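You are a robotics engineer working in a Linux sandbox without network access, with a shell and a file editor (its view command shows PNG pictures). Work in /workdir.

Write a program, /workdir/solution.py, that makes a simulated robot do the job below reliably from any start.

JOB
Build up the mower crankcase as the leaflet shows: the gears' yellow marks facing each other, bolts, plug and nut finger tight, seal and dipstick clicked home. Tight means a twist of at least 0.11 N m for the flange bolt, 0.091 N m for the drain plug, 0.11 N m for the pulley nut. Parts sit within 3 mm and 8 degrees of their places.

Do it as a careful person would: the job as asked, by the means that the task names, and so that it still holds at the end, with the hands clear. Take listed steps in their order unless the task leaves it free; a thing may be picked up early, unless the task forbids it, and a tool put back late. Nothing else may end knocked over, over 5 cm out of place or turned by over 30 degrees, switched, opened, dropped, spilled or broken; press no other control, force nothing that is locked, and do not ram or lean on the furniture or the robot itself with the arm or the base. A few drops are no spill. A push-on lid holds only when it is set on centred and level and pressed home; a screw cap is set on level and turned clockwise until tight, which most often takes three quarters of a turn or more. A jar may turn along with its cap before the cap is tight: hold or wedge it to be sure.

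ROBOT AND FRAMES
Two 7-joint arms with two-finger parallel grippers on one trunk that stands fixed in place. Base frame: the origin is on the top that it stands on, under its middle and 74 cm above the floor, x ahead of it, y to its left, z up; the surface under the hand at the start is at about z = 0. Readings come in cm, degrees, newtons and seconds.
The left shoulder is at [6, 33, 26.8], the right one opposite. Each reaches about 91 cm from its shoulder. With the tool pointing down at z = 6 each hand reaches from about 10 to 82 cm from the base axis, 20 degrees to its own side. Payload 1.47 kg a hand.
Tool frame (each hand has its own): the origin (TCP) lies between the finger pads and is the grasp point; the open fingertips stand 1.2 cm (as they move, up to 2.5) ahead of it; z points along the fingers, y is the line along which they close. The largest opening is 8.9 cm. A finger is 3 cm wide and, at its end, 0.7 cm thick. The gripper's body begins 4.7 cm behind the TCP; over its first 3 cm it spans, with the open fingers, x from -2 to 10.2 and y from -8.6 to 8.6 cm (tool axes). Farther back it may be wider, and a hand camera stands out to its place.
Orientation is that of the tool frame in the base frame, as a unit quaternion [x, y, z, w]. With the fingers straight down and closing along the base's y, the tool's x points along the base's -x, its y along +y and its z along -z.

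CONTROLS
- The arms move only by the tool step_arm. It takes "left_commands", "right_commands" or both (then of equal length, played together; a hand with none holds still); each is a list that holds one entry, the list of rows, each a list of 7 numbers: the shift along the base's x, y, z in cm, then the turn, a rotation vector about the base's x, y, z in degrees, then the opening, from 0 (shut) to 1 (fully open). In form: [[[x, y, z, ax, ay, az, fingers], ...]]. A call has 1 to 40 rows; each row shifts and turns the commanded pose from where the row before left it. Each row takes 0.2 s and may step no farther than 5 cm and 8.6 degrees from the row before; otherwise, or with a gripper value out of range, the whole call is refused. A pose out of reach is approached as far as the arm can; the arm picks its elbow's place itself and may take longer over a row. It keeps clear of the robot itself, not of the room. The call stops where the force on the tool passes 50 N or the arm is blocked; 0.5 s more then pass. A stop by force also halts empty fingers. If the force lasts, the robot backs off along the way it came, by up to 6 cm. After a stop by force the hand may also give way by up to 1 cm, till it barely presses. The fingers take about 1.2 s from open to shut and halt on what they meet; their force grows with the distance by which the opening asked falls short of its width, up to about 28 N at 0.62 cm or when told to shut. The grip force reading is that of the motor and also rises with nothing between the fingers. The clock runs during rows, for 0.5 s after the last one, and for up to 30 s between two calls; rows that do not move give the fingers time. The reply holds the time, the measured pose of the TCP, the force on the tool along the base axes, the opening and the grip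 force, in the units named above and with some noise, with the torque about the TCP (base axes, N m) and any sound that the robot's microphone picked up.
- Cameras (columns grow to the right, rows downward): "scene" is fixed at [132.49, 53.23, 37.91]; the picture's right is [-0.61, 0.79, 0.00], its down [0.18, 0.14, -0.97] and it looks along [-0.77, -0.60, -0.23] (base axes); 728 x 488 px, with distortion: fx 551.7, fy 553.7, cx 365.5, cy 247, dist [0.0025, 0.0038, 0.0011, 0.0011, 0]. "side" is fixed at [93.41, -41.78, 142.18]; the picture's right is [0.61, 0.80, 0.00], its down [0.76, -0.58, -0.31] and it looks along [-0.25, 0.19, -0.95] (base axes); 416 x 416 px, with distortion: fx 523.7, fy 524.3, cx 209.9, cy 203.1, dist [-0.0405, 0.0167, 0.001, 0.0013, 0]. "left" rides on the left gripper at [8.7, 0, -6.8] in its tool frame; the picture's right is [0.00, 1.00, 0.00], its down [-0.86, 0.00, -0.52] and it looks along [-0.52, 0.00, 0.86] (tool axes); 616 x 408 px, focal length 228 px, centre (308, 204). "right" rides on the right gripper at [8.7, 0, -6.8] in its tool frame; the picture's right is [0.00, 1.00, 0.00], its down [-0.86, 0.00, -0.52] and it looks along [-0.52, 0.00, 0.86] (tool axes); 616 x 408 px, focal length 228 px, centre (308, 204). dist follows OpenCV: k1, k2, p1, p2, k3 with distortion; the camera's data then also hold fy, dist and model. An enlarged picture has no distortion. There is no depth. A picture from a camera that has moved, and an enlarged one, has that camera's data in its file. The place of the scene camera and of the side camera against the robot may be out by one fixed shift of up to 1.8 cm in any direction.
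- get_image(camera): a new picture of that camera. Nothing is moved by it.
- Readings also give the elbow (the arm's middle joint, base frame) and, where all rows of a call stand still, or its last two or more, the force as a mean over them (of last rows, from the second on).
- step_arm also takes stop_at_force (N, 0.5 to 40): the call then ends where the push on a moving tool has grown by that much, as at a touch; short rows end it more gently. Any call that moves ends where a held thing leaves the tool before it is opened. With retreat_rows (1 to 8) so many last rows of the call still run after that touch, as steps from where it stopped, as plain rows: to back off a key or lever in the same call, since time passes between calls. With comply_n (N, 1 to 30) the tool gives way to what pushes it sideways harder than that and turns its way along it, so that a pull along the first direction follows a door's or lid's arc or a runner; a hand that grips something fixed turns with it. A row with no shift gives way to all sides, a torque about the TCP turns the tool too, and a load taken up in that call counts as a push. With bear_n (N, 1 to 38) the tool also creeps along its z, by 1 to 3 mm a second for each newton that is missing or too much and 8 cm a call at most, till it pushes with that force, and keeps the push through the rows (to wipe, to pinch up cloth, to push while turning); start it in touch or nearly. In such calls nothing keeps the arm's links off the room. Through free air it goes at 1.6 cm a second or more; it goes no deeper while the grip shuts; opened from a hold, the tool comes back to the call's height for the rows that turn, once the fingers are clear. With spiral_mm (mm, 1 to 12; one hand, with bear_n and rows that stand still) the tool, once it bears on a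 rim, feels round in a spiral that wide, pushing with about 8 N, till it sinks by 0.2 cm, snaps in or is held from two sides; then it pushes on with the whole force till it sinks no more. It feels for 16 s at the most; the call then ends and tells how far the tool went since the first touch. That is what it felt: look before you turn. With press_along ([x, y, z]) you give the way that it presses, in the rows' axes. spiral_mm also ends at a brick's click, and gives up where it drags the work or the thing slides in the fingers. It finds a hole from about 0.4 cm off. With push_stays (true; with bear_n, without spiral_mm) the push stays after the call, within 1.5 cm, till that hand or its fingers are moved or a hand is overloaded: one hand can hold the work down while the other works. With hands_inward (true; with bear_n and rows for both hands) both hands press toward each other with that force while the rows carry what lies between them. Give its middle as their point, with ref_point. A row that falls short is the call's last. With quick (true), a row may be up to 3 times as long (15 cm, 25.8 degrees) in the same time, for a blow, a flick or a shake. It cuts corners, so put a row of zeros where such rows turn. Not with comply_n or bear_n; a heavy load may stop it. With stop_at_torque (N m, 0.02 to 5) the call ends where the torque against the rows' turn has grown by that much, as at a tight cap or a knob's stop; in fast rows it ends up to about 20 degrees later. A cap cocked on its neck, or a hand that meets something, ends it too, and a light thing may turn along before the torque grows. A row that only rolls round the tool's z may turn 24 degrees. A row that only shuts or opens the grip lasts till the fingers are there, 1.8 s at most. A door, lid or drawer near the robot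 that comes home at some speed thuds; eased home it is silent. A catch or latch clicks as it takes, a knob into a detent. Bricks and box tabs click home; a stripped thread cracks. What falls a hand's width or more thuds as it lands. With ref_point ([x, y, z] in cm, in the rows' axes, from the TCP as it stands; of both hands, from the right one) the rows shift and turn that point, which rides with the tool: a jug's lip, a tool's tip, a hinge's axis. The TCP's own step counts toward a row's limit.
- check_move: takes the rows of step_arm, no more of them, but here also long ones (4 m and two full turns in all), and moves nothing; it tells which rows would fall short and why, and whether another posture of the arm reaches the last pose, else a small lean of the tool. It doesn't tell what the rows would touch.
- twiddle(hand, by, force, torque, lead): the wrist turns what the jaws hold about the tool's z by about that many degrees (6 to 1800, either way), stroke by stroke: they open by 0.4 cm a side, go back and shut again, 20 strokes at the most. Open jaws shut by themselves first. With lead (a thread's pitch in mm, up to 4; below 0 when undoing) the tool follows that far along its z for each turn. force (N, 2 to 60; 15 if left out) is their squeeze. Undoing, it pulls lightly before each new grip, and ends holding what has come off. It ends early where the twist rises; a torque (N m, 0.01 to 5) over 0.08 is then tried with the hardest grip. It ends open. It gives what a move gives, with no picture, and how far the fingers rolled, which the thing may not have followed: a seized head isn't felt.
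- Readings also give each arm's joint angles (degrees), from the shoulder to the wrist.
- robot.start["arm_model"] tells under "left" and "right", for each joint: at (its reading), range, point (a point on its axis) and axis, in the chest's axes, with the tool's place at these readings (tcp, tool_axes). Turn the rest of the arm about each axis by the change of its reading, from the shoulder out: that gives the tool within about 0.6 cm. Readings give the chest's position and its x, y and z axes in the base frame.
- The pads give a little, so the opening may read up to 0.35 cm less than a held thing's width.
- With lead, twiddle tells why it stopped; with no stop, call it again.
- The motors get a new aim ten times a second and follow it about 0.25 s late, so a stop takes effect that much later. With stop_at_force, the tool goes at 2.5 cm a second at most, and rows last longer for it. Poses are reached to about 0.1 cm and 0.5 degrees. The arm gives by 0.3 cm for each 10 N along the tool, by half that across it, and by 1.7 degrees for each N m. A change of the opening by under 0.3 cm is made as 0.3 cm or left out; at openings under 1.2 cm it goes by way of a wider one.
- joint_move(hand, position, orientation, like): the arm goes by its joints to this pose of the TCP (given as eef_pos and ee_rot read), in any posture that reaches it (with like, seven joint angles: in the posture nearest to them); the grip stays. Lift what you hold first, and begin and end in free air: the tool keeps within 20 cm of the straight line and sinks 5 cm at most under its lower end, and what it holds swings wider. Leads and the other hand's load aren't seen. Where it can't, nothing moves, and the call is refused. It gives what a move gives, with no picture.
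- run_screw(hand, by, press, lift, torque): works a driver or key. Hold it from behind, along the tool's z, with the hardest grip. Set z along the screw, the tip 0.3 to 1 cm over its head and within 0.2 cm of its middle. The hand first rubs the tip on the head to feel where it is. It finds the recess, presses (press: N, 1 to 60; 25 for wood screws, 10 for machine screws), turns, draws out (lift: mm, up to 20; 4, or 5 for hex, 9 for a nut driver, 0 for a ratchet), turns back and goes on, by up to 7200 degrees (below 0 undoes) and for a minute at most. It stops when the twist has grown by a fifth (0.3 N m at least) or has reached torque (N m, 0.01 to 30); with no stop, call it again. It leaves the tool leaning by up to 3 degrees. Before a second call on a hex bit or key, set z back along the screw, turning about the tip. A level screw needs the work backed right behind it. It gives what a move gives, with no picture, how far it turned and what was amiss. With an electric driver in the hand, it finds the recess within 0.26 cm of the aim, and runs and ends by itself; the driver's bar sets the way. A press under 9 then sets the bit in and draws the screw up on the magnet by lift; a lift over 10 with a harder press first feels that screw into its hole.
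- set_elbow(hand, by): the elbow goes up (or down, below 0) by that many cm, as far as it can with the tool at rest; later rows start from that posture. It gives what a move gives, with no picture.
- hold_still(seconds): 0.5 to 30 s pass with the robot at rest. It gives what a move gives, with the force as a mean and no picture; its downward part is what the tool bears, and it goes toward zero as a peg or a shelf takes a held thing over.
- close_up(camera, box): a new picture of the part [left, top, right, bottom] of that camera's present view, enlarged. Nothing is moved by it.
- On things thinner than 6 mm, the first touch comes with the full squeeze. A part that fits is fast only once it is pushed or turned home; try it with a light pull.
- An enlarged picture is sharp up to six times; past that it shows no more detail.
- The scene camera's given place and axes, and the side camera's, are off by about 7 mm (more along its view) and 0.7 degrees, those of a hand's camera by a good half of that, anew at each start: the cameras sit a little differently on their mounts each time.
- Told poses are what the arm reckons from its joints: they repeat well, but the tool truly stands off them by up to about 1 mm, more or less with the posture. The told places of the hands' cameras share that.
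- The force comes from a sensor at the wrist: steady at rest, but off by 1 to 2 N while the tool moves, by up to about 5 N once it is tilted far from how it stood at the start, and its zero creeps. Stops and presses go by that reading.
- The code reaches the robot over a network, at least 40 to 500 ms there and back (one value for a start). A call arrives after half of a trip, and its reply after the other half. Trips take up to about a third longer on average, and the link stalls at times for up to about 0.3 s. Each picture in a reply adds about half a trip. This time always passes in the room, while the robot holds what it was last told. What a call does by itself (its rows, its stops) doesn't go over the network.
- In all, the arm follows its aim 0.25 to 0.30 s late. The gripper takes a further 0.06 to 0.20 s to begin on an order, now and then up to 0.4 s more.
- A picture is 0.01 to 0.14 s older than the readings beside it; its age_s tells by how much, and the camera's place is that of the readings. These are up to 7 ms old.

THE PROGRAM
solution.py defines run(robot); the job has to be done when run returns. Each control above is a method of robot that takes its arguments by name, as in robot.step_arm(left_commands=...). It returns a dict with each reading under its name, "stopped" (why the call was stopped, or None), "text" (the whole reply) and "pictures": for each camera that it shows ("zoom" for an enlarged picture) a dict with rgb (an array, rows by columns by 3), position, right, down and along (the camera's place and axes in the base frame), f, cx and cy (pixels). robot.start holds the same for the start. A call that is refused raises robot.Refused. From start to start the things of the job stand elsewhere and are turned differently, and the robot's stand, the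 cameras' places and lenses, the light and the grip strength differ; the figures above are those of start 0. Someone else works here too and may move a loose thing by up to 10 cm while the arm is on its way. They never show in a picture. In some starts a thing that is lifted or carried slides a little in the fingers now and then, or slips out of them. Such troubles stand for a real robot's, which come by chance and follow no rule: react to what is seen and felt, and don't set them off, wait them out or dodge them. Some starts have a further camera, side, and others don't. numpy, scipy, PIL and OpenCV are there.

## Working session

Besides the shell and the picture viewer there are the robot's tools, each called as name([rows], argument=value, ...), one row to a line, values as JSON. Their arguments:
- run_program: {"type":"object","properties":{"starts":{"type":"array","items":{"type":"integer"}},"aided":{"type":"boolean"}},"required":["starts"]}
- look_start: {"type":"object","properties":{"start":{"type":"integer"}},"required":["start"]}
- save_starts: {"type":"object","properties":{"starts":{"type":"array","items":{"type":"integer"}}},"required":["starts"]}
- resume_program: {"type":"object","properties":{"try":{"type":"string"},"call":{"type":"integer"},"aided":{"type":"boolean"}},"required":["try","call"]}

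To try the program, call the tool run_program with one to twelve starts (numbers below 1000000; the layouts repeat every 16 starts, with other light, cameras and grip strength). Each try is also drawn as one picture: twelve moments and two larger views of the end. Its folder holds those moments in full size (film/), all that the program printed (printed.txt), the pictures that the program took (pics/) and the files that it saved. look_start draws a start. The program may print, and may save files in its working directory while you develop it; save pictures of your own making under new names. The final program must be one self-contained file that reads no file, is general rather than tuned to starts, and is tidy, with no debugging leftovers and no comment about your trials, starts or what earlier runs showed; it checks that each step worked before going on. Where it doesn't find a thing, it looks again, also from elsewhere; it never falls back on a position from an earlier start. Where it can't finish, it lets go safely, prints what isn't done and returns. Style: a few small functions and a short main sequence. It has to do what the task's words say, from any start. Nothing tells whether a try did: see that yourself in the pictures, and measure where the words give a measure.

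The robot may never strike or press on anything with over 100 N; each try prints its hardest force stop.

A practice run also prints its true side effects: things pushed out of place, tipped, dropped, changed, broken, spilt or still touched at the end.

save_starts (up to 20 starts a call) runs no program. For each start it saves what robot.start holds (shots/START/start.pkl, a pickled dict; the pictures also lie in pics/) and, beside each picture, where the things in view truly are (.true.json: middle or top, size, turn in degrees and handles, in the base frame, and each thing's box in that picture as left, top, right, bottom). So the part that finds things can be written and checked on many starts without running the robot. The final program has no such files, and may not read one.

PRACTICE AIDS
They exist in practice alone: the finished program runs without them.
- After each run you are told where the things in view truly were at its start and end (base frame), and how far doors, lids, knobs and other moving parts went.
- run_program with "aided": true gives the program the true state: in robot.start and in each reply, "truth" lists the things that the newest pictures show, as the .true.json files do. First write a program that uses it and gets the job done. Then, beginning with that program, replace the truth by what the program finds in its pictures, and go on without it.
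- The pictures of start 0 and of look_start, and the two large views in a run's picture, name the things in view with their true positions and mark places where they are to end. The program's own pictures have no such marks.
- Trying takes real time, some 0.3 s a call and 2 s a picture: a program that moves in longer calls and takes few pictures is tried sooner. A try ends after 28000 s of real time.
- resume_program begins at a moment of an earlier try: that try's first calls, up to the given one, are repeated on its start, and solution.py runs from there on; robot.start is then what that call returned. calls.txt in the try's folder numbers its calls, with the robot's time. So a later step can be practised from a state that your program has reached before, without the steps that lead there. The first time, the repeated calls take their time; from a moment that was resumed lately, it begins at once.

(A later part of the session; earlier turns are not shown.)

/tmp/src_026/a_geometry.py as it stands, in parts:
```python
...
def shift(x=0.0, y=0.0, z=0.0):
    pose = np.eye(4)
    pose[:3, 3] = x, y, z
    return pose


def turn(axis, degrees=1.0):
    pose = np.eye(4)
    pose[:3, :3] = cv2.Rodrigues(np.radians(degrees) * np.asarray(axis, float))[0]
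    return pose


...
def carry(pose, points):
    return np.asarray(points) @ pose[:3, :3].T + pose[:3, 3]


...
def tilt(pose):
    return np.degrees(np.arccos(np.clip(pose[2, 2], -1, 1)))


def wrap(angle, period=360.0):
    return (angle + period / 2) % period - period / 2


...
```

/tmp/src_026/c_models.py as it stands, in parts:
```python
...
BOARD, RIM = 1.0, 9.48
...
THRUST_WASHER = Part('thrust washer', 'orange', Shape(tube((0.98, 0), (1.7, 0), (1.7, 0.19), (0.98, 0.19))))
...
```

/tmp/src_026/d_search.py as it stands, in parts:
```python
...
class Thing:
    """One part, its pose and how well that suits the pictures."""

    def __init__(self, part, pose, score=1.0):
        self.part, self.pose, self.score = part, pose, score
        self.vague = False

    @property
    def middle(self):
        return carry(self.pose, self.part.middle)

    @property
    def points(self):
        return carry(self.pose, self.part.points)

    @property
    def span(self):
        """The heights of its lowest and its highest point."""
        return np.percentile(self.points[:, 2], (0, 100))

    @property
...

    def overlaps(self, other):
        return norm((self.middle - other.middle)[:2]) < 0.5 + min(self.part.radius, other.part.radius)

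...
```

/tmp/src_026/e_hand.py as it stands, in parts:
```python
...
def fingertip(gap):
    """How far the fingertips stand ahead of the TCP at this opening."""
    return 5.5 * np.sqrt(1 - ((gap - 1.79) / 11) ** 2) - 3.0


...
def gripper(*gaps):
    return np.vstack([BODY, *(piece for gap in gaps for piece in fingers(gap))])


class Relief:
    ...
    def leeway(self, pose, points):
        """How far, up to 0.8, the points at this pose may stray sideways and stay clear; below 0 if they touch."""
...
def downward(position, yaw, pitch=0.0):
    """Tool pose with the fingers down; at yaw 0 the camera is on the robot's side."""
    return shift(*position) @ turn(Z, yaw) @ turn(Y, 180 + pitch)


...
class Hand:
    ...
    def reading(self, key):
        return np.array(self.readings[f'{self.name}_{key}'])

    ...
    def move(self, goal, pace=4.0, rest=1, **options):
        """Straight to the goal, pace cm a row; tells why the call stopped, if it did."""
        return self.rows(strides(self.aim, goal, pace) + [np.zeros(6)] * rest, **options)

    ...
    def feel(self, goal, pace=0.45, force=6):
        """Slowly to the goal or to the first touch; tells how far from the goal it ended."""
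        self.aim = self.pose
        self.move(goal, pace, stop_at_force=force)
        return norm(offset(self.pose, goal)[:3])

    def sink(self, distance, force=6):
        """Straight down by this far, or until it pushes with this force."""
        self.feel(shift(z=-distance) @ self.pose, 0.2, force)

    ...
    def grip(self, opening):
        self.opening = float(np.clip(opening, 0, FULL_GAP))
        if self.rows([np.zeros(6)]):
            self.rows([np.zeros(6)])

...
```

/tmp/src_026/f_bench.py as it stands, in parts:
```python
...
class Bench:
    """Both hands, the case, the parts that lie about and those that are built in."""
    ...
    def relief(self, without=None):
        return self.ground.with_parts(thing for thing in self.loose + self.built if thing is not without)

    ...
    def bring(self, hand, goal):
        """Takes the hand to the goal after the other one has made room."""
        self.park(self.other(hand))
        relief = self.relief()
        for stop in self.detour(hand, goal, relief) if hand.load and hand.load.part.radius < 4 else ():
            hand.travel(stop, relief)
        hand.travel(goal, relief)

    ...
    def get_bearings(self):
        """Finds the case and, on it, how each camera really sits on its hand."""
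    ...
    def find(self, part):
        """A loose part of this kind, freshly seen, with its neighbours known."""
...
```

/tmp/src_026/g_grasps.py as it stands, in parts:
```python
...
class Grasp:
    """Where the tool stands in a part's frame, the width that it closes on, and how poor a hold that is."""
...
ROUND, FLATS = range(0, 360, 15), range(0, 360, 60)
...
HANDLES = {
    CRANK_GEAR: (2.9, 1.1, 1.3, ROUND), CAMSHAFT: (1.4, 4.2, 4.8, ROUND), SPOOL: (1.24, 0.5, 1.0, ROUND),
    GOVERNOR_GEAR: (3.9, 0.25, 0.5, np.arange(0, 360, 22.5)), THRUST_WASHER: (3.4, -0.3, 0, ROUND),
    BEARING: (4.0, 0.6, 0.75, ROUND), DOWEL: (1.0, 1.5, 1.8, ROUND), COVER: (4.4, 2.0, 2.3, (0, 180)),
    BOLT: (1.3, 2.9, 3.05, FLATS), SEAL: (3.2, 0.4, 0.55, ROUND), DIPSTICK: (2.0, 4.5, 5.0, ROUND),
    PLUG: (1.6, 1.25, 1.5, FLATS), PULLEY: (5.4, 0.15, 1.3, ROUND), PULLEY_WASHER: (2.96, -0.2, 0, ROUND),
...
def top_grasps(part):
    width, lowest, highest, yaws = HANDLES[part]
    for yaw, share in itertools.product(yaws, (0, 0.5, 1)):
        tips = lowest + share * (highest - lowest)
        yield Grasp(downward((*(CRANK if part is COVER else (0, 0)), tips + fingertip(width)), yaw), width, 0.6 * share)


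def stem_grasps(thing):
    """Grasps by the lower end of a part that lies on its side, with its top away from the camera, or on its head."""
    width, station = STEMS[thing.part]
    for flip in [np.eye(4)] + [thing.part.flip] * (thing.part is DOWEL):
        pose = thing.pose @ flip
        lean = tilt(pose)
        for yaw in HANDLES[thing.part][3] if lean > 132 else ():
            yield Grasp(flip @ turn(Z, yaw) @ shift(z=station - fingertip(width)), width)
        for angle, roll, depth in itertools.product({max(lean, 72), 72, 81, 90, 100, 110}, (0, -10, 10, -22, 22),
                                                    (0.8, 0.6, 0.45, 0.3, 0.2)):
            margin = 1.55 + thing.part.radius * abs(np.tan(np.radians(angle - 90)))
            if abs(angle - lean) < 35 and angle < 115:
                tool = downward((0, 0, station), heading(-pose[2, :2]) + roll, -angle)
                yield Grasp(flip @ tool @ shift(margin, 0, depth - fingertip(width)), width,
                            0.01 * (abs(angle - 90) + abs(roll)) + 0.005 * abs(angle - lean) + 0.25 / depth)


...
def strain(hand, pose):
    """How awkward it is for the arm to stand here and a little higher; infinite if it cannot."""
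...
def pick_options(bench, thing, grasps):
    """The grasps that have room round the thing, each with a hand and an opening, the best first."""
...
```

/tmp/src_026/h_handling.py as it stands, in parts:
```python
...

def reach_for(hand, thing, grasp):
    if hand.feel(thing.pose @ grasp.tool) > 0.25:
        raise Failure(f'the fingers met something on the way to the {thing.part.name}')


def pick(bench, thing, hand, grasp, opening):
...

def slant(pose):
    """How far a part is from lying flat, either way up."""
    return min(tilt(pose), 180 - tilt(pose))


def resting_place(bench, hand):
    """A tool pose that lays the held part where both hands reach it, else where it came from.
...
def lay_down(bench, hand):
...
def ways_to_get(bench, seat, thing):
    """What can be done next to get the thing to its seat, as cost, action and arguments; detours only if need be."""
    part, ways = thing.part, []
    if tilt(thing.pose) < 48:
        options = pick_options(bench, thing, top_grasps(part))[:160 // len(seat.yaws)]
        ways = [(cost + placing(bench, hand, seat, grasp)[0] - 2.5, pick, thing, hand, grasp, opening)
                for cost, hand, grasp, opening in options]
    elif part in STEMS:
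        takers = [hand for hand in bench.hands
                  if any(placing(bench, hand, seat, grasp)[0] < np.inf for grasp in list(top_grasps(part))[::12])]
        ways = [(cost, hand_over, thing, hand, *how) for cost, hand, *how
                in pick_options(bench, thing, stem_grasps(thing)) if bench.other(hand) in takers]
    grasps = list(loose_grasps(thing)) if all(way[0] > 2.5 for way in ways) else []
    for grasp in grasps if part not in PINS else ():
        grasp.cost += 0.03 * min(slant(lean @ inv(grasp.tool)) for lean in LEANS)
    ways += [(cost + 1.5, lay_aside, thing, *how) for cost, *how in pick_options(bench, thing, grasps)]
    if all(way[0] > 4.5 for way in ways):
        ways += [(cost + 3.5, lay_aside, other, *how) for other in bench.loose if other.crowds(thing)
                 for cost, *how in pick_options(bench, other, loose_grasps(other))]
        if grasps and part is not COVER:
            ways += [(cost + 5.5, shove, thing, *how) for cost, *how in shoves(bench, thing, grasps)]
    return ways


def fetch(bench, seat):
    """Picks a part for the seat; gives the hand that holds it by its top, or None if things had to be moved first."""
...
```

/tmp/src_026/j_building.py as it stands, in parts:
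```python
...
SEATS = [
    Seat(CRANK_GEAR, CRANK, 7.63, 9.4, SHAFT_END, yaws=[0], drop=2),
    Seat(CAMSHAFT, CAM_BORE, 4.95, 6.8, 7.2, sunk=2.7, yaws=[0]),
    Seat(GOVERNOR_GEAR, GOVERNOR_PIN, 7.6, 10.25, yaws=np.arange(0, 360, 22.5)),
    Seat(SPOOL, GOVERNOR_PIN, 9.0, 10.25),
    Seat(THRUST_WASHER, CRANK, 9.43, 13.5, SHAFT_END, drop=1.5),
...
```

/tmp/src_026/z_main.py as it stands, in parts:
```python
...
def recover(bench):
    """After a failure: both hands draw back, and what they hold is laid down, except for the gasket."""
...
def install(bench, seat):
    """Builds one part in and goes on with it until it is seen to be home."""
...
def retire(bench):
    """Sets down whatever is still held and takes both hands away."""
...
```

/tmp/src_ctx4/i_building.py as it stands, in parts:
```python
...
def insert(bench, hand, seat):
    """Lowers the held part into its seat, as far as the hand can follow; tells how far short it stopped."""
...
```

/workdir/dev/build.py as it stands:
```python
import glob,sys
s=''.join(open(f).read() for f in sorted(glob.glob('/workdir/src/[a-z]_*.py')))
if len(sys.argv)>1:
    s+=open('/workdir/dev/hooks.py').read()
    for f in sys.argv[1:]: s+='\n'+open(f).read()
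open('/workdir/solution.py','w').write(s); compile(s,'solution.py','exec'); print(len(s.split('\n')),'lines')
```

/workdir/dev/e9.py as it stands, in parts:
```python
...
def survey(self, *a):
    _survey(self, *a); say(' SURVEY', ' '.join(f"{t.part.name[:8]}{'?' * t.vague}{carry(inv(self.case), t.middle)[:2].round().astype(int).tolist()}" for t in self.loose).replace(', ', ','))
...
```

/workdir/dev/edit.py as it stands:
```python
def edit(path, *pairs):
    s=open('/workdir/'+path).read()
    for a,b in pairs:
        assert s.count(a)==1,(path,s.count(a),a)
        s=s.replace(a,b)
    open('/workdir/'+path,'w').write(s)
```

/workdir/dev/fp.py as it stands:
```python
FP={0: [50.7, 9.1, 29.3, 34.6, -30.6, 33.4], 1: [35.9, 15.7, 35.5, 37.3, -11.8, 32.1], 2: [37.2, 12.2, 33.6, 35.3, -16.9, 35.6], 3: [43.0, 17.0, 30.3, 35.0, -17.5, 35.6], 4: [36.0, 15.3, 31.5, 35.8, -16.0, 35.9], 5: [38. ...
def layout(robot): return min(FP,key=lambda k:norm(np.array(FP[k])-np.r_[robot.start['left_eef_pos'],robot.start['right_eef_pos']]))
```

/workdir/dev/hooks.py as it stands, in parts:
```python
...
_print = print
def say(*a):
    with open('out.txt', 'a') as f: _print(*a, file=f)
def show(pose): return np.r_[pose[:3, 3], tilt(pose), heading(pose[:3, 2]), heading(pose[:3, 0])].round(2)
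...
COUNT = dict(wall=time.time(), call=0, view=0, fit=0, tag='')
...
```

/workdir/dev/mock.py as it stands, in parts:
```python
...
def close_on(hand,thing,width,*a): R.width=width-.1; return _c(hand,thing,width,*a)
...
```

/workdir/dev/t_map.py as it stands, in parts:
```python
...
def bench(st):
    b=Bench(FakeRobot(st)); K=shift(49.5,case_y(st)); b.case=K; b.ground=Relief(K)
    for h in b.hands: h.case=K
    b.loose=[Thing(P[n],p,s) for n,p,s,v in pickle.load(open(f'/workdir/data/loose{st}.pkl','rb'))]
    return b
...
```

```bash
cd /workdir && python3 - <<'E'
import sys; sys.path.insert(0,'dev')
from edit import edit
edit('src/h_handling.py',("""    reach_for(hand, thing, grasp)
    close_on(hand, thing, grasp.width)
    bench.loose = [other for""","""    reach_for(hand, thing, grasp)
    if thing.span[1] < BOARD + 0.5:  # only fingertips that bear on the board get hold of so flat a thing
        hand.sink(0.6, 5)
    close_on(hand, thing, grasp.width)
    bench.loose = [other for"""))
E
cat > dev/e11.py <<'E'
def run(robot):
    b = Bench(robot); COUNT['bench'] = b
    b.get_bearings(); b.survey(); res = []
    for k, n in ((4, 5), (18, 3)):
        COUNT['step'] = k; say('STEP', k, SEATS[k].part.name, 'call', COUNT['call'], 't', b.hands[0].readings['time_s'])
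        for i in range(n):
            try:
                hand = fetch(b, SEATS[k]); res.append((k, round(hand.gap, 2))); say('GOT', show(hand.load.pose))
                lay_down(b, hand)
            except Failure as e:
                res.append((k, str(e))); say('FAIL', e); recover(b)
    _print(res); retire(b)
E
python3 dev/build.py dev/fp.py dev/e9.py && python3 dev/mock.py 3 | tail -3; python3 dev/build.py dev/fp.py dev/e9.py dev/e11.py
```

```text
2156 lines
bad [] last 19
2169 lines
```

run_program(starts=[4,1], aided=true)

```text
start 4: the program ran to its end; ended at 350 s after 212 calls; force stops 0; side effects: none; picture: runs/027_start4/film.png
truly, at the start (base frame, cm): crank gear middle [62.0, -29.5, 1.9], turned 90.0 degrees; camshaft middle [62.2, -20.9, 4.0], turned -21.0 degrees; governor gear middle [62.0, -11.5, 1.7], turned 90.0 degrees; governor spool middle [51.9, -20.6, 1.9], turned 135.0 degrees; thrust washer middle [54.5, -11.5, 2.0], turned 90.0 degrees; crank bearing middle [54.0, -28.5, 1.6], turned 90.0 degrees; dowel pin middle [66.7, -6.6, 0.5], turned -90.0 degrees; dowel pin middle [62.3, 1.0, 2.2], turned 90.0 degrees; case gasket middle [41.5, -22.5, 2.1], turned 90.0 degrees; sump cover middle [38.3, 37.3, 2.6], turned 97.0 degrees; drive pulley middle [55.3, 30.0, 2.0], turned 90.0 degrees; pulley washer middle [54.5, 38.0, 2.1], turned 90.0 degrees; flange bolt middle [65.8, 7.4, 1.3], turned -21.0 degrees; flange bolt middle [63.5, 3.7, 1.7], turned -104.0 degrees; flange bolt middle [37.1, 20.3, 1.7], turned -108.0 degrees; flange bolt middle [62.3, 23.5, 3.1], turned 90.0 degrees
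truly, at the end (base frame, cm): crank gear middle [62.0, -29.5, 1.9], turned 90.0 degrees; camshaft middle [62.2, -20.9, 4.0], turned -21.0 degrees; governor gear middle [62.0, -11.5, 1.7], turned 90.0 degrees; governor spool middle [51.9, -20.6, 1.9], turned 135.0 degrees; thrust washer middle [42.8, -21.8, 1.1], turned 69.0 degrees; crank bearing middle [54.0, -28.5, 1.6], turned 90.0 degrees; dowel pin middle [66.7, -6.6, 0.5], turned -90.0 degrees; dowel pin middle [62.3, 1.0, 2.2], turned 90.0 degrees; case gasket middle [41.5, -22.5, 2.1], turned 90.0 degrees; sump cover middle [38.3, 37.3, 2.6], turned 97.0 degrees; drive pulley middle [55.3, 30.0, 2.0], turned 90.0 degrees; pulley washer middle [49.7, 22.0, 1.2], turned 105.0 degrees; flange bolt middle [65.9, 7.4, 1.3], turned -20.0 degrees; flange bolt middle [63.5, 3.7, 1.7], turned -104.0 degrees; flange bolt middle [37.1, 20.3, 1.7], turned -108.0 degrees; flange bolt middle [62.3, 23.5, 3.1], turned 90.0 degrees
[(4, 3.35), (4, 'the fingers closed to 0.00 cm on the thrust washer'), (4, 'the fingers closed to 0.00 cm on the thrust washer'), (4, 'the fingers closed to 0.00 cm on the thrust washer'), (4, 'the fingers closed to 0.00 cm on the thrust washer'), (18, 3.01), (18, 3.01), (18, 3.01)]

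start 1: the program ran to its end; ended at 345 s after 213 calls; force stops 0; side effects: none; picture: runs/027_start1/film.png
truly, at the start (base frame, cm): crank gear middle [63.2, -25.5, 1.9], turned 104.0 degrees; camshaft middle [59.0, -15.0, 4.2], turned 90.0 degrees; governor gear middle [63.2, -6.7, 1.7], turned -109.0 degrees; governor spool middle [46.0, -29.5, 1.9], turned 19.0 degrees; thrust washer middle [54.5, -6.5, 2.0], turned 90.0 degrees; crank bearing middle [55.0, -30.8, 1.6], turned -136.0 degrees; dowel pin middle [67.8, 4.1, 0.5], turned 95.0 degrees; dowel pin middle [62.3, 6.0, 2.2], turned 90.0 degrees; case gasket middle [41.5, -17.5, 2.1], turned 90.0 degrees; sump cover middle [41.5, 37.4, 2.6], turned 90.0 degrees; drive pulley middle [51.8, 53.2, 1.6], turned 85.0 degrees; pulley washer middle [54.5, 43.0, 2.1], turned 90.0 degrees; flange bolt middle [65.8, 15.8, 1.3], turned -5.0 degrees; flange bolt middle [34.6, 21.1, 1.7], turned -111.0 degrees; flange bolt middle [38.1, 24.7, 1.7], turned 171.0 degrees; flange bolt middle [65.8, 22.1, 1.2], turned -23.0 degrees
truly, at the end (base frame, cm): crank gear middle [63.2, -25.5, 1.9], turned 104.0 degrees; camshaft middle [59.0, -15.0, 4.2], turned 90.0 degrees; governor gear middle [63.2, -6.7, 1.7], turned -109.0 degrees; governor spool middle [46.0, -29.5, 1.9], turned 19.0 degrees; thrust washer middle [43.0, -17.0, 1.1], turned 73.0 degrees; crank bearing middle [55.0, -30.8, 1.6], turned -136.0 degrees; dowel pin middle [67.8, 4.1, 0.5], turned 95.0 degrees; dowel pin middle [62.3, 6.0, 2.2], turned 90.0 degrees; case gasket middle [41.5, -17.5, 2.1], turned 90.0 degrees; sump cover middle [41.5, 37.4, 2.6], turned 90.0 degrees; drive pulley middle [51.8, 53.2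, 1.6], turned 85.0 degrees; pulley washer middle [52.0, 34.5, 1.2], turned 59.0 degrees; flange bolt middle [65.8, 15.8, 1.3], turned -17.0 degrees; flange bolt middle [34.6, 21.1, 1.7], turned -111.0 degrees; flange bolt middle [38.1, 24.7, 1.7], turned 171.0 degrees; flange bolt middle [65.9, 22.1, 1.2], turned -23.0 degrees
[(4, 3.36), (4, 'the fingers closed to 0.00 cm on the thrust washer'), (4, 'the fingers closed to 0.00 cm on the thrust washer'), (4, 'the fingers closed to 0.00 cm on the thrust washer'), (4, 'the fingers closed to 0.00 cm on the thrust washer'), (18, 3.0), (18, 3.0), (18, 3.0)]
```

```bash
cd /workdir && python3 dev/log.py 027_start4 4 -v | sed -n 1,110p | cut -c1-220
```

```text
STEP 4 thrust washer call 59 t 87.8
 inspect thrust washer [54.46 -11.57 1.67 1.16 32.32 -0.05] -> ('thrust washer', ([54.5 , -11.53, 1.86, 0. , 148.71, 0.05]), (0.75))
 pick thrust washer right tool [54.5 -11.53 4. 180. -31.29 15.05] in part [0. 0. 2.14 180. -165. 15.] width 3.40 opening 4.30 cost 0.00 j [24. 27. 0. 114. -0. 39. 9.]
 #68 t=133 r [1] grip<pick p=[54.45 -11.57 10.27] f=[-0.3 0. 0.] g=4.31 j=[24. 20. 0. 24.] w=147 
 #72 t=139 r [9]  feel<reach_for p=[54.39 -11.51 3.99] f=[0. 0. 0.1] g=4.31 j=[22. 26. 2. 10.] w=153 
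 #73 t=140 r [1] grip<close_on p=[54.4 -11.5 3.99] f=[0.2 0.1 0.4] g=3.35 j=[22. 26. 2. 10.] w=157 
 #74 t=142 r [7] go<go p=[54.42 -11.54 8.04] f=[0.1 0. 0.] g=3.35 j=[21. 22. 3. 10.] w=161 
GOT [-0.05 -0.02 2.19 179.94 -71.65 14.98]
 LAY DOWN thrust washer
 #78 t=150 r [10]  feel<lay_down p=[42.09 -22.05 3.54] f=[0.4 0.1 0.6] g=3.35 j=[18. 5. -1. 17.] w=182 row 10 (right): TOUCH
 #79 t=152 r [1] grip<release p=[42.08 -22.05 3.53] f=[0.2 0. 0.2] g=4.87 j=[18. 5. -1. 17.] w=186 
 #80 t=153 r [4] go<go p=[42.01 -22.09 8.5] f=[0.1 0. 0.] g=4.87 j=[18. -3. -1. 17.] w=187 
 inspect thrust washer [42.04 -22.03 1. 0.11 150.23 -14.86] -> ('thrust washer', ([42.12, -22.05, 1. , 0. , 179.16, -14.68]), (0.86))
 pick thrust washer right tool [42.12 -22.05 3.44 180. -0.84 30.32] in part [0. 0. 2.44 180. -135. 45.] width 3.40 opening 4.80 cost 0.60 j [17. 6. 0. 148. 0. 26. -13.]
 #89 t=164 r [1] grip<pick p=[42.04 -22.06 9.64] f=[0.2 -0.1 0.1] g=4.87 j=[17. -5. -0. 17.] w=199 
 #93 t=170 r [9]  feel<reach_for p=[42.04 -22.08 3.45] f=[0.2 0.2 0.] g=4.87 j=[18. 5. -1. -14.] w=204 
 #94 t=171 r [5] {'stop_at_force': 5} feel<sink p=[42.07 -22.1 3.37] f=[0. 0.1 0.8] g=4.87 j=[18. 5. -1. -14.] w=207 row 3 (right): TOUCH
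 #95 t=173 r [1] grip<close_on p=[42.14 -22.05 3.69] f=[-1.4 1.6 7.] g=0.0 j=[18. 5. -1. -14.] w=213 
 #96 t=175 r [1] grip<close_on p=[42.12 -22.04 3.76] f=[0.4 -0.2 2.1] g=0.99 j=[18. 5. -1. -14.] w=220 
FAIL the fingers closed to 0.00 cm on the thrust washer
 #97 t=176 r [6] recover p=[41.99 -22.15 7.38] f=[0.1 0.1 -0.1] g=0.99 j=[18. -2. -1. -14.] w=223 
 inspect thrust washer [42.09 -22.05 0.97 1.02 -149.39 -14.67] -> ('thrust washer', ([42.33, -22.2 , 1. , 0. , -103.13, 0.1]), (0.85))
 pick thrust washer right tool [42.33 -22.2 3.44 180. 76.87 -14.9] in part [0. 0. 2.44 180. 165. -15.] width 3.40 opening 4.80 cost 0.60 j [17. 6. 0. 148. 0. 26. 31.]
 #104 t=187 r [1] grip<pick p=[42.1 -22.08 9.64] f=[0. -0.1 0.] g=4.8 j=[16. -5. 1. -43.] w=233 
 #108 t=193 r [9]  feel<reach_for p=[42.32 -22.16 3.43] f=[0.2 0.1 0.] g=4.8 j=[14. 6. 3. 33.] w=238 
 #109 t=194 r [5] {'stop_at_force': 5} feel<sink p=[42.36 -22.12 3.37] f=[0. -0.1 0.7] g=4.8 j=[14. 6. 3. 33.] w=242 row 3 (right): TOUCH
 #110 t=196 r [1] grip<close_on p=[42.36 -22.05 3.66] f=[-1. 0.1 8.] g=0.0 j=[14. 5. 3. 33.] w=249 
 #111 t=198 r [1] grip<close_on p=[42.37 -22.03 3.77] f=[0.4 0.6 2.3] g=0.99 j=[14. 5. 3. 33.] w=255 
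FAIL the fingers closed to 0.00 cm on the thrust washer
 #112 t=200 r [5] recover p=[42.29 -22.15 7.39] f=[0.1 0. 0.] g=0.99 j=[14. -1. 3. 32.] w=259 
 inspect thrust washer [42.34 -22.16 0.94 0.77 158.05 0.08] -> ('thrust washer', ([42.4 , -22.21, 0.97, 0. , 170.13, 0.12]), (0.87))
 pick thrust washer right tool [42.4 -22.21 3.41 180. -9.87 -44.88] in part [0. 0. 2.44 180. 135. -45.] width 3.40 opening 4.80 cost 0.60 j [16. 6. 0. 148. 0. 26. 61.]
 #121 t=211 r [1] grip<pick p=[42.32 -22.14 9.6] f=[0.2 -0.1 0.2] g=4.8 j=[17. -4. -1. 17.] w=271 
 #125 t=217 r [9]  feel<reach_for p=[42.38 -22.16 3.4] f=[0.7 0.1 0.6] g=4.8 j=[16. 6. 1. 64.] w=278 
 #126 t=218 r [5] {'stop_at_force': 5} feel<sink p=[42.39 -22.15 3.39] f=[0.1 0.1 1.] g=4.8 j=[16. 6. 1. 64.] w=284 row 3 (right): TOUCH
 #127 t=220 r [1] grip<close_on p=[42.52 -22.07 3.68] f=[0. -0.4 7.5] g=0.0 j=[16. 6. 1. 64.] w=293 
 #128 t=222 r [1] grip<close_on p=[42.49 -22.06 3.77] f=[0.3 -0.1 2.2] g=0.99 j=[16. 5. 1. 64.] w=300 
FAIL the fingers closed to 0.00 cm on the thrust washer
 #129 t=224 r [5] recover p=[42.35 -22.13 7.38] f=[0.2 0. -0.1] g=0.99 j=[16. -1. 1. 63.] w=302 
 inspect thrust washer [42.41 -22.18 0.94 0.83 140.73 0.13] -> ('thrust washer', ([42.73, -21.97, 1.01, 0. , 136.51, 0.25]), (0.86))
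 pick thrust washer right tool [42.73 -21.97 3.3 180. -43.49 165.25] in part [0. 0. 2.29 180. -15. 165.] width 3.40 opening 4.80 cost 0.30 j [17. 7. 0. 147. 0. 26. -149.]
 #136 t=234 r [1] grip<pick p=[42.43 -22.16 9.57] f=[0. -0.1 0.1] g=4.8 j=[16. -4. 1. 76.] w=313 
 #142 t=246 r [9]  feel<reach_for p=[42.84 -22.06 3.37] f=[0.3 0. 0.7] g=4.8 j=[18. 7. -1. -149.] w=326 row 9 (right): TOUCH
 #143 t=247 r [5] {'stop_at_force': 5} feel<sink p=[42.84 -22.06 3.37] f=[-0.2 0.1 0.7] g=4.8 j=[18. 7. -1. -149.] w=332 row 3 (right): TOUCH
 #144 t=249 r [1] grip<close_on p=[42.89 -22.02 3.68] f=[0.5 -0.3 6.5] g=0.0 j=[18. 6. -1. -149.] w=343 
 #145 t=251 r [1] grip<close_on p=[42.9 -22.02 3.75] f=[-0.1 0.2 2.2] g=0.99 j=[18. 6. -1. -149.] w=352 
FAIL the fingers closed to 0.00 cm on the thrust washer
 #146 t=253 r [6] recover p=[42.81 -22.12 7.37] f=[0.2 0. -0.1] g=0.99 j=[18. -0. -1. -149.] w=355 
```

```bash
cd /workdir && python3 dev/log.py 026_start1 4 -v | grep -n -E "DROP|pick |inspect|close_on|reach_for|FAIL|measure|LOWER" | cut -c1-230 | head -50; python3 dev/log.py 027_start4 18 -v | grep -E "pick |close_on|sink|GOT" | cut -c1-200
```

```text
8: inspect thrust washer [54.55 -6.54 1.96 3.35 63.37 -0.01] -> ('thrust washer', ([54.48, -6.48, 1.94, 0. , 175.3 , 0.19]), (0.8))
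9: pick thrust washer right tool [54.48 -6.48 4.08 180. -4.7 15.19] in part [0. 0. 2.14 180. -165. 15.] width 3.40 opening 4.30 cost 0.00 j [29. 30. 0. 109. 0. 41. 13.]
18: DROP thrust washer [2.45 -27. 3.21 2.05 -5.48 -15.25]
20:FAIL the thrust washer was dropped; trying again 
39: inspect thrust washer [52.09 -17.17 1.08 1.46 -175.83 0.01] -> ('thrust washer', ([52.12, -17.12, 1.06, 0. , -151.14, -134.94]), (0.86))
40: pick thrust washer right tool [52.12 -17.12 3.35 180. 28.86 15.06] in part [0. 0. 2.29 180. -30. 150.] width 3.40 opening 4.80 cost 0.30 j [19. 21. 0. 125. 0. 34. 4.]
47:FAIL the fingers closed to 0.00 cm on the thrust washer; trying again 
66: inspect thrust washer [52.38 -17.14 1.11 0.67 130.23 0.03] -> ('thrust washer', ([52.26, -17.09, 0.99, 0. , 167.89, 0.05]), (0.87))
67: pick thrust washer right tool [52.26 -17.09 3.43 180. -12.11 60.05] in part [0. 0. 2.44 180. -120. 60.] width 3.40 opening 4.80 cost 0.60 j [19. 22. 0. 124. 0. 34. -41.]
71: #591 t=1014 r [1] call2<grip p=[52.2 -17.26 3.63] f=[-0.1 0. 1.1] g=0.0 j=[17. 21. 1. -42.] w=1421 row 1 (right): the held thing left the tool; the commanded pose is now the measured one
72: #592 t=1015 r [1] call2<grip p=[52.21 -17.25 3.63] f=[0.1 -0.5 0.6] g=0.0 j=[17. 21. 1. -42.] w=1426 row 1 (right): the held thing left the tool; the commanded pose is now the measured one
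74:FAIL the fingers closed to 0.00 cm on the thrust washer; trying again 
78: inspect thrust washer [52.23 -17.17 0.97 0.92 -134.99 0.05] -> ('thrust washer', ([53.51, -17.65, 1.02, 0. , -165.87, 135.19]), (0.86))
79: pick thrust washer right tool [53.51 -17.65 3.31 180. 14.13 15.19] in part [0. 0. 2.29 180. 60. -120.] width 3.40 opening 4.80 cost 0.30 j [18. 23. 0. 122. 0. 35. 3.]
85:FAIL the fingers closed to 0.00 cm on the thrust washer; trying again 
89: inspect thrust washer [53.52 -17.63 0.99 0.93 -178.38 135.19] -> ('thrust washer', ([53.64, -17.84, 1.02, 0. , -178.15, 0.06]), (0.86))
90: pick thrust washer right tool [53.64 -17.84 3.31 180. 1.85 60.06] in part [0. 0. 2.29 180. -120. 60.] width 3.40 opening 4.80 cost 0.30 j [18. 23. 0. 122. 0. 35. -42.]
102: LOWER from [49.53 8.2 13.74 0.16 -160.56 30.18] to 10.1
106: LOWERED True [49.45 7.99 9.75 5.76 93.66 29.31]
 pick pulley washer left tool [54.53 37.95 4.15 180. 3.98 15.07] in part [0. 0. 2.27 180. -165. 15.] width 2.96 opening 4.36 cost 0.00 j [-6. 21. 0. 124. 0. 35. 9.]
 #156 t=269 l [1] grip<pick p=[54.46 38.01 9.73] f=[0. 0.2 -0.4] g=4.37 j=[-7. 14. 1. -6.] w=371 
 #161 t=276 l [1] grip<close_on p=[54.53 37.96 4.08] f=[0.1 0.4 -0.2] g=3.01 j=[-4. 20. -1. 10.] w=380 
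GOT [-0.01 0.01 2.2 179.18 -122.32 15.12]
 pick pulley washer left tool [49.6 21.97 3.41 180. -9.3 -14.98] in part [0. 0. 2.47 180. 165. -15.] width 2.96 opening 4.36 cost 0.60 j [14. 16. 0. 133. 0. 31. -1.]
 #176 t=296 l [1] grip<pick p=[49.61 22.01 9.37] f=[-0.2 0.4 -0.4] g=4.25 j=[15. 8. -1. 14.] w=416 
 #181 t=303 l [5] {'stop_at_force': 5} feel<sink p=[49.66 21.94 3.41] f=[-0.4 0.7 0.6] g=4.25 j=[14. 16. 0. -1.] w=431 row 4 (left): TOUCH
 #182 t=305 l [1] grip<close_on p=[49.71 21.96 3.54] f=[0.8 -0.2 2.] g=3.01 j=[14. 16. 0. -1.] w=439 
GOT [-0.11 0.02 2.57 178.75 -179.32 -15.39]
 pick pulley washer left tool [49.61 21.95 3.32 180. -5.2 -14.97] in part [0. 0. 2.37 180. 165. -15.] width 2.96 opening 4.36 cost 0.30 j [14. 16. 0. 133. 0. 31. -1.]
 #196 t=324 l [1] grip<pick p=[49.63 21.96 9.41] f=[-0.1 0.6 -0.5] g=4.53 j=[16. 8. -2. 14.] w=470 
 #201 t=331 l [5] {'stop_at_force': 5} feel<sink p=[49.73 22.03 3.48] f=[0.2 1.3 1.2] g=3.88 j=[14. 16. 0. -1.] w=484 row 3 (left): TOUCH
 #202 t=332 l [1] grip<close_on p=[49.79 21.98 3.55] f=[0.2 -0.8 3.5] g=3.01 j=[14. 16. 0. -1.] w=492 
GOT [-0.2 0.02 2.64 179.65 171.15 -14.73]
```

```bash
cd /workdir && cat > dev/e11.py <<'E'
def run(robot):
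    b = Bench(robot); COUNT['bench'] = b; L = layout(robot)
    b.get_bearings(); b.survey(); res = []
    COUNT['step'] = 4; say('STEP', 4, 'washer', 'call', COUNT['call'], 't', b.hands[0].readings['time_s'])
    hand = fetch(b, SEATS[4])
    def put():
        pose = downward(carry(b.case, (0, -14.5, 0)) * [1, 1, 0] + [-1, 0, 1.0], 0) @ turn(X, 180)
        lay_down(b, hand)
    put()
    for pitch, load, opening in ([(12, 0, 0), (25, 0, 0), (40, 0, 0), (6, 0, 0), (0, 0, 3.25), (25, 0.4, 0)] if L == 4 else [(0, 0.5, 0), (0, 0.9, 0), (12, 0.5, 0), (40, 0.5, 0), (0, 0.5, 3.25), (25, 0, 3.25)]):
        try:
            thing = b.find(THRUST_WASHER); rel = b.relief(thing); m = thing.middle * [1, 1, 0] + BOARD * Z
            poses = [downward(m, yaw, pitch) @ shift(1.25 * np.sign(pitch), 0, -fingertip(3.4)) for yaw in range(0, 360, 15)]
            pose = min(poses, key=lambda p: strain(hand, p) - 3 * rel.leeway(shift(z=0.3) @ p, gripper(4.3)))
            hand.grip(4.1); b.bring(hand, shift(z=3) @ pose); hand.feel(shift(z=0.2) @ pose); hand.sink(1.0, 5)
            z0 = hand.pose[2, 3] - pose[2, 3]
            if load: hand.move(shift(z=-load) @ hand.aim, 0.2)
            f = hand.reading('ft_force')[2]
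            hand.grip(opening); g1 = hand.gap; f1 = hand.reading('ft_force')[2]
            hand.move(shift(z=3) @ hand.aim, 0.5); hand.grip(0)
            res.append((pitch, load, opening, round(float(z0), 2), float(f), g1, float(f1), hand.gap)); say('RES', res[-1])
            if hand.gap > 3:
                hand.move(shift(z=-3 + load + .05) @ hand.aim, 0.5); hand.grip(4.5); hand.move(shift(z=4) @ hand.aim)
            else: hand.grip(2)
        except Failure as e:
            res.append((pitch, str(e))); say('FAIL', e); recover(b)
    _print(res)
E
python3 dev/build.py dev/fp.py dev/e9.py dev/e11.py
```

```text
2184 lines
```

run_program(starts=[4,1], aided=true)

```text
start 4: the program ran to its end; ended at 277 s after 173 calls; force stops 0; side effects: none; picture: runs/028_start4/film.png
truly, at the start (base frame, cm): crank gear middle [62.0, -29.5, 1.9], turned 90.0 degrees; camshaft middle [62.2, -20.9, 4.0], turned -21.0 degrees; governor gear middle [62.0, -11.5, 1.7], turned 90.0 degrees; governor spool middle [51.9, -20.6, 1.9], turned 135.0 degrees; thrust washer middle [54.5, -11.5, 2.0], turned 90.0 degrees; crank bearing middle [54.0, -28.5, 1.6], turned 90.0 degrees; dowel pin middle [66.7, -6.6, 0.5], turned -90.0 degrees; dowel pin middle [62.3, 1.0, 2.2], turned 90.0 degrees; case gasket middle [41.5, -22.5, 2.1], turned 90.0 degrees; sump cover middle [38.3, 37.3, 2.6], turned 97.0 degrees; drive pulley middle [55.3, 30.0, 2.0], turned 90.0 degrees; pulley washer middle [54.5, 38.0, 2.1], turned 90.0 degrees; flange bolt middle [65.8, 7.4, 1.3], turned -21.0 degrees; flange bolt middle [63.5, 3.7, 1.7], turned -104.0 degrees; flange bolt middle [37.1, 20.3, 1.7], turned -108.0 degrees; flange bolt middle [62.3, 23.5, 3.1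], turned 90.0 degrees
truly, at the end (base frame, cm): crank gear middle [62.0, -29.5, 1.9], turned 90.0 degrees; camshaft middle [62.2, -20.9, 4.0], turned -21.0 degrees; governor gear middle [62.0, -11.5, 1.7], turned 90.0 degrees; governor spool middle [51.9, -20.6, 1.9], turned 135.0 degrees; thrust washer middle [42.6, -22.5, 1.1], turned 73.0 degrees; crank bearing middle [54.0, -28.5, 1.6], turned 90.0 degrees; dowel pin middle [66.7, -6.6, 0.5], turned -90.0 degrees; dowel pin middle [62.3, 1.0, 2.2], turned 90.0 degrees; case gasket middle [41.5, -22.5, 2.1], turned 90.0 degrees; sump cover middle [38.3, 37.3, 2.6], turned 97.0 degrees; drive pulley middle [55.3, 30.0, 2.0], turned 90.0 degrees; pulley washer middle [54.5, 38.0, 2.1], turned 90.0 degrees; flange bolt middle [65.8, 7.4, 1.3], turned -21.0 degrees; flange bolt middle [63.5, 3.7, 1.7], turned -104.0 degrees; flange bolt middle [37.1, 20.3, 1.7], turned -108.0 degrees; flange bolt middle [62.3, 23.5, 3.1], turned 90.0 degrees
[(12, 0, 0, 0.07, 1.7, 3.35, 2.5, 3.35), (25, 'the right arm finds no free way'), (40, 0, 0, 0.16, 0.5, 3.35, 2.2, 3.35), (6, 0, 0, 0.03, 0.3, 3.35, 2.1, 3.35), (0, 0, 3.25, -0.0, 0.5, 3.32, 0.7, 0.0), (25, 'the right arm finds no free way')]

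start 1: the program ran to its end; ended at 299 s after 192 calls; force stops 2, the hardest at 89 N; side effects: none; picture: runs/028_start1/film.png
truly, at the start (base frame, cm): crank gear middle [63.2, -25.5, 1.9], turned 104.0 degrees; camshaft middle [59.0, -15.0, 4.2], turned 90.0 degrees; governor gear middle [63.2, -6.7, 1.7], turned -109.0 degrees; governor spool middle [46.0, -29.5, 1.9], turned 19.0 degrees; thrust washer middle [54.5, -6.5, 2.0], turned 90.0 degrees; crank bearing middle [55.0, -30.8, 1.6], turned -136.0 degrees; dowel pin middle [67.8, 4.1, 0.5], turned 95.0 degrees; dowel pin middle [62.3, 6.0, 2.2], turned 90.0 degrees; case gasket middle [41.5, -17.5, 2.1], turned 90.0 degrees; sump cover middle [41.5, 37.4, 2.6], turned 90.0 degrees; drive pulley middle [51.8, 53.2, 1.6], turned 85.0 degrees; pulley washer middle [54.5, 43.0, 2.1], turned 90.0 degrees; flange bolt middle [65.8, 15.8, 1.3], turned -5.0 degrees; flange bolt middle [34.6, 21.1, 1.7], turned -111.0 degrees; flange bolt middle [38.1, 24.7, 1.7], turned 171.0 degrees; flange bolt middle [65.8, 22.1, 1.2], turned -23.0 degrees
truly, at the end (base frame, cm): crank gear middle [63.2, -25.5, 1.9], turned 104.0 degrees; camshaft middle [59.0, -15.0, 4.2], turned 90.0 degrees; governor gear middle [63.2, -6.7, 1.7], turned -109.0 degrees; governor spool middle [46.0, -29.5, 1.9], turned 19.0 degrees; thrust washer middle [41.8, -16.7, 1.1], turned 80.0 degrees; crank bearing middle [55.0, -30.8, 1.6], turned -136.0 degrees; dowel pin middle [67.8, 4.1, 0.5], turned 95.0 degrees; dowel pin middle [62.3, 6.0, 2.2], turned 90.0 degrees; case gasket middle [41.5, -17.5, 2.1], turned 90.0 degrees; sump cover middle [41.5, 37.4, 2.6], turned 90.0 degrees; drive pulley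 middle [51.8, 53.2, 1.6], turned 85.0 degrees; pulley washer middle [54.5, 43.0, 2.1], turned 90.0 degrees; flange bolt middle [65.8, 15.8, 1.3], turned -17.0 degrees; flange bolt middle [34.6, 21.1, 1.7], turned -110.0 degrees; flange bolt middle [38.1, 24.7, 1.7], turned 171.0 degrees; flange bolt middle [65.9, 22.1, 1.2], turned -23.0 degrees
[(0, 0.5, 0, -0.03, 12.5, 0.0, 15.3, 0.0), (0, 0.9, 0, -0.06, 21.2, 0.0, 3.2, 0.0), (12, 0.5, 0, -0.01, 11.3, 3.36, 11.6, 3.36), (40, 0.5, 0, 0.14, 12.5, 3.36, 13.8, 3.36), (0, 0.5, 3.25, -0.02, 11.6, 3.28, 3.1, 0.0), (25, 0, 3.25, 0.08, 0.8, 3.36, 2.7, 0.0)]
```

```bash
cd /workdir && python3 dev/log.py 028_start1 4 -v | grep -E -B3 -A2 "FORCE|force" | grep -v TOUCH | cut -c1-260 | head -40
python3 - <<'E'
import sys; sys.path.insert(0,'dev')
from edit import edit
edit('src/h_handling.py',("""    if thing.span[1] < BOARD + 0.5:  # only fingertips that bear on the board get hold of so flat a thing
        hand.sink(0.6, 5)
""","""    if thing.flush:
        hand.sink(0.6, 5)
"""),("""        options = pick_options(bench, thing, top_grasps(part))[:160 // len(seat.yaws)]
""","""        options = pick_options(bench, thing, (corner_grasps if thing.flush else top_grasps)(part))
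"""),("""                for cost, hand, grasp, opening in options]
""","""                for cost, hand, grasp, opening in options[:160 // len(seat.yaws)]]
"""))
edit('src/d_search.py',("""    def overlaps(self, other):""","""    @property
    def flush(self):
        \"\"\"Whether it is a washer that lies flat on the board or the table.\"\"\"
        return self.part.height < 0.35 and self.span[1] < BOARD + 0.5 and slant(self.pose) < 5

    def overlaps(self, other):"""))
edit('src/g_grasps.py',("""def stem_grasps(thing):""","""def corner_grasps(part):
    \"\"\"Grasps with a corner of the fingertips, for a part so flat that level ones would ride up over it.\"\"\"
    width = HANDLES[part][0]
    for yaw, pitch in itertools.product(ROUND, (12, -12)):
        yield Grasp(downward((0, 0, 0), yaw, pitch) @ shift(1.25 * np.sign(pitch), 0, -fingertip(width)), width)


def stem_grasps(thing):"""))
edit('src/h_handling.py',('''def slant(pose):
    """How far a part is from lying flat, either way up."""
    return min(tilt(pose), 180 - tilt(pose))


''',''))
edit('src/a_geometry.py',('''def wrap(angle''','''def slant(pose):
    """How far a part is from lying flat, either way up."""
    return min(tilt(pose), 180 - tilt(pose))


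def wrap(angle'''))
E
cat > dev/e11.py <<'E'
def run(robot):
    b = Bench(robot); COUNT['bench'] = b
    b.get_bearings(); b.survey(); res = []
    for k in (0, 4, 18):
        COUNT['step'] = k; say('STEP', k, SEATS[k].part.name, 'call', COUNT['call'], 't', b.hands[0].readings['time_s'])
        try:
            for i in range({0: 0, 4: 1, 18: 2}[k]):
                hand = fetch(b, SEATS[k]); res.append((k, round(hand.gap, 2))); say('GOT', show(hand.load.pose))
                lay_down(b, hand)
            if k < 18: install(b, SEATS[k]); res.append((k, 'in'))
        except Failure as e:
            res.append((k, str(e))); say('FAIL', e); recover(b)
    _print(res)
E
python3 dev/build.py dev/fp.py dev/e9.py && python3 dev/mock.py 3 | tail -3; python3 dev/build.py dev/fp.py dev/e9.py dev/e11.py
```

```text
 inspect thrust washer [41.97 -16.95 1.06 1.92 7.35 -15.15] -> ('thrust washer', ([42.1 , -16.98, 1. , 0. , 175.55, 0.05]), (0.86))
 #89 t=149 r [1] grip p=[41.98 -16.93 9.66] f=[0.1 -0.1 0.] g=4.07 j=[30. -2. -6. 24.] w=166 
 #92 t=154 r [8]  feel p=[42.07 -16.97 3.65] f=[0. -0.2 -0.1] g=4.07 j=[29. 8. -5. -7.] w=170 
 #94 t=157 r [4] p=[42.12 -16.99 3.39] f=[-5.6 -2.7 12.5] g=4.16 j=[28. 8. -4. -8.] w=183 
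 #95 t=159 r [1] grip p=[42.3 -16.82 3.59] f=[-3. 0.2 15.3] g=0.0 j=[29. 8. -4. -7.] w=191 
--
 inspect thrust washer [42.1 -16.98 1. 0. 175.55 0.05] -> ('thrust washer', ([42.27, -17.41, 0.99, 0. , -117.48, -0.03]), (0.87))
 #106 t=173 r [1] grip p=[42.1 -17.05 9.65] f=[0. -0.1 -0.1] g=4.07 j=[15. -2. 8. -37.] w=206 
 #109 t=178 r [8]  feel p=[42.27 -17.44 3.63] f=[0. 0.2 0.] g=4.07 j=[15. 8. 8. -5.] w=211 
 #111 t=182 r [6] p=[42.34 -17.37 3.33] f=[-6.6 -3.2 21.2] g=4.16 j=[15. 8. 8. -5.] w=227 
 #112 t=183 r [1] grip p=[42.45 -17.32 3.72] f=[-3.5 0. 8.6] g=1.05 j=[15. 8. 8. -5.] w=234 row 1 (right): the force on the tool passed its limit at 89 N 
 #113 t=184 r [1] grip p=[42.5 -17.36 3.62] f=[-0.4 0.1 3.2] g=0.0 j=[15. 8. 8. -5.] w=238 
 #114 t=185 r [8] p=[42.51 -17.32 4.48] f=[0.1 -0.1 -0.4] g=0.0 j=[15. 7. 8. -5.] w=241 row 3 (right): the held thing left the tool; the commanded pose is now the measured one
--
 inspect thrust washer [42.27 -17.41 0.99 0. -117.48 -0.03] -> ('thrust washer', ([42.3 , -17.49, 1. , 0. , 169.01, 0.07]), (0.86))
 #125 t=199 r [1] grip p=[42.3 -17.41 9.65] f=[0.2 0.1 0.] g=4.07 j=[29. -2. -6. 24.] w=252 
 #128 t=203 r [8]  feel p=[43.07 -17.57 3.85] f=[0.2 -0.2 -0.6] g=4.07 j=[28. 6. -6. 40.] w=256 
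 #130 t=206 r [4] p=[43.07 -17.49 3.62] f=[-4.3 -2.5 11.3] g=4.16 j=[28. 6. -6. 40.] w=267 
 #131 t=208 r [1] grip p=[43.19 -17.34 3.74] f=[-3.9 0.4 11.6] g=3.36 j=[28. 6. -6. 40.] w=274 
--
 inspect thrust washer [42.3 -17.49 1. 0. 169.01 0.07] -> ('thrust washer', ([42.28, -17.51, 1.02, 0. , 173.75, 0.19]), (0.86))
 #145 t=226 r [1] grip p=[42.39 -17.48 9.64] f=[0. 0. -0.3] g=4.12 j=[30. -2. -7. 23.] w=301 
 #149 t=234 r [8]  feel p=[42.32 -18.11 3.91] f=[1.1 1.4 -0.5] g=4.12 j=[7. 11. -0. -143.] w=307 
 #151 t=237 r [4] p=[42.37 -18.13 3.8] f=[-2.3 -0.1 12.5] g=4.2 j=[7. 11. -0. -143.] w=317 
 #152 t=239 r [1] grip p=[42.5 -18.13 3.85] f=[-1.8 -0.3 13.8] g=3.36 j=[7. 11. -0. -143.] w=326 
--
 inspect thrust washer [42.28 -17.51 1.02 0. 173.75 0.19] -> ('thrust washer', ([42.27, -17.51, 1.03, 0. , -113.14, 0.4]), (0.87))
 #164 t=256 r [1] grip p=[42.29 -17.59 9.58] f=[0.2 -0.1 0.] g=4.12 j=[13. -2. 10. -68.] w=348 
 #167 t=262 r [8]  feel p=[42.35 -17.43 3.7] f=[0. 0. -0.2] g=4.12 j=[14. 8. 9. -4.] w=353 
 #169 t=265 r [4] p=[42.36 -17.39 3.39] f=[-3.5 -0.7 11.6] g=4.16 j=[14. 8. 9. -4.] w=363 
 #170 t=266 r [1] grip p=[42.51 -17.34 3.63] f=[-0.5 -0.9 2.8] g=3.28 j=[14. 8. 9. -4.] w=371 row 1 (right): the force on the tool passed its limit at 78 N 
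 #171 t=267 r [1] grip p=[42.52 -17.32 3.64] f=[-0.3 -0.8 3.1] g=3.28 j=[14. 8. 9. -4.] w=374 
 #172 t=270 r [8] p=[42.45 -17.34 6.53] f=[0. 0. -0.4] g=3.28 j=[14. 3. 9. -5.] w=377 
--
 inspect thrust washer [42.27 -17.51 1.03 0. -113.14 0.4] -> ('thrust washer', ([41.3 , -16.6 , 1.01, 0. , 171.48, 0.11]), (0.87))
 #183 t=283 r [1] grip p=[42.22 -17.47 9.63] f=[-0.1 0.3 -0.2] g=4.07 j=[24. -2. -1. 23.] w=389 
 #186 t=289 r [8]  feel p=[41.48 -16.52 4.01] f=[0.6 -0.1 -1.1] g=4.07 j=[40. 9. -4. -118.] w=393 
 #188 t=292 r [1] grip p=[41.34 -16.47 3.88] f=[-0.2 1.2 2.7] g=3.36 j=[41. 9. -5. -119.] w=400 
 #189 t=295 r [8] p=[41.47 -16.48 6.82] f=[0.4 0.2 -1.4] g=3.36 j=[34. 0. 4. -71.] w=407 
2168 lines
bad [] last 19
2182 lines
```

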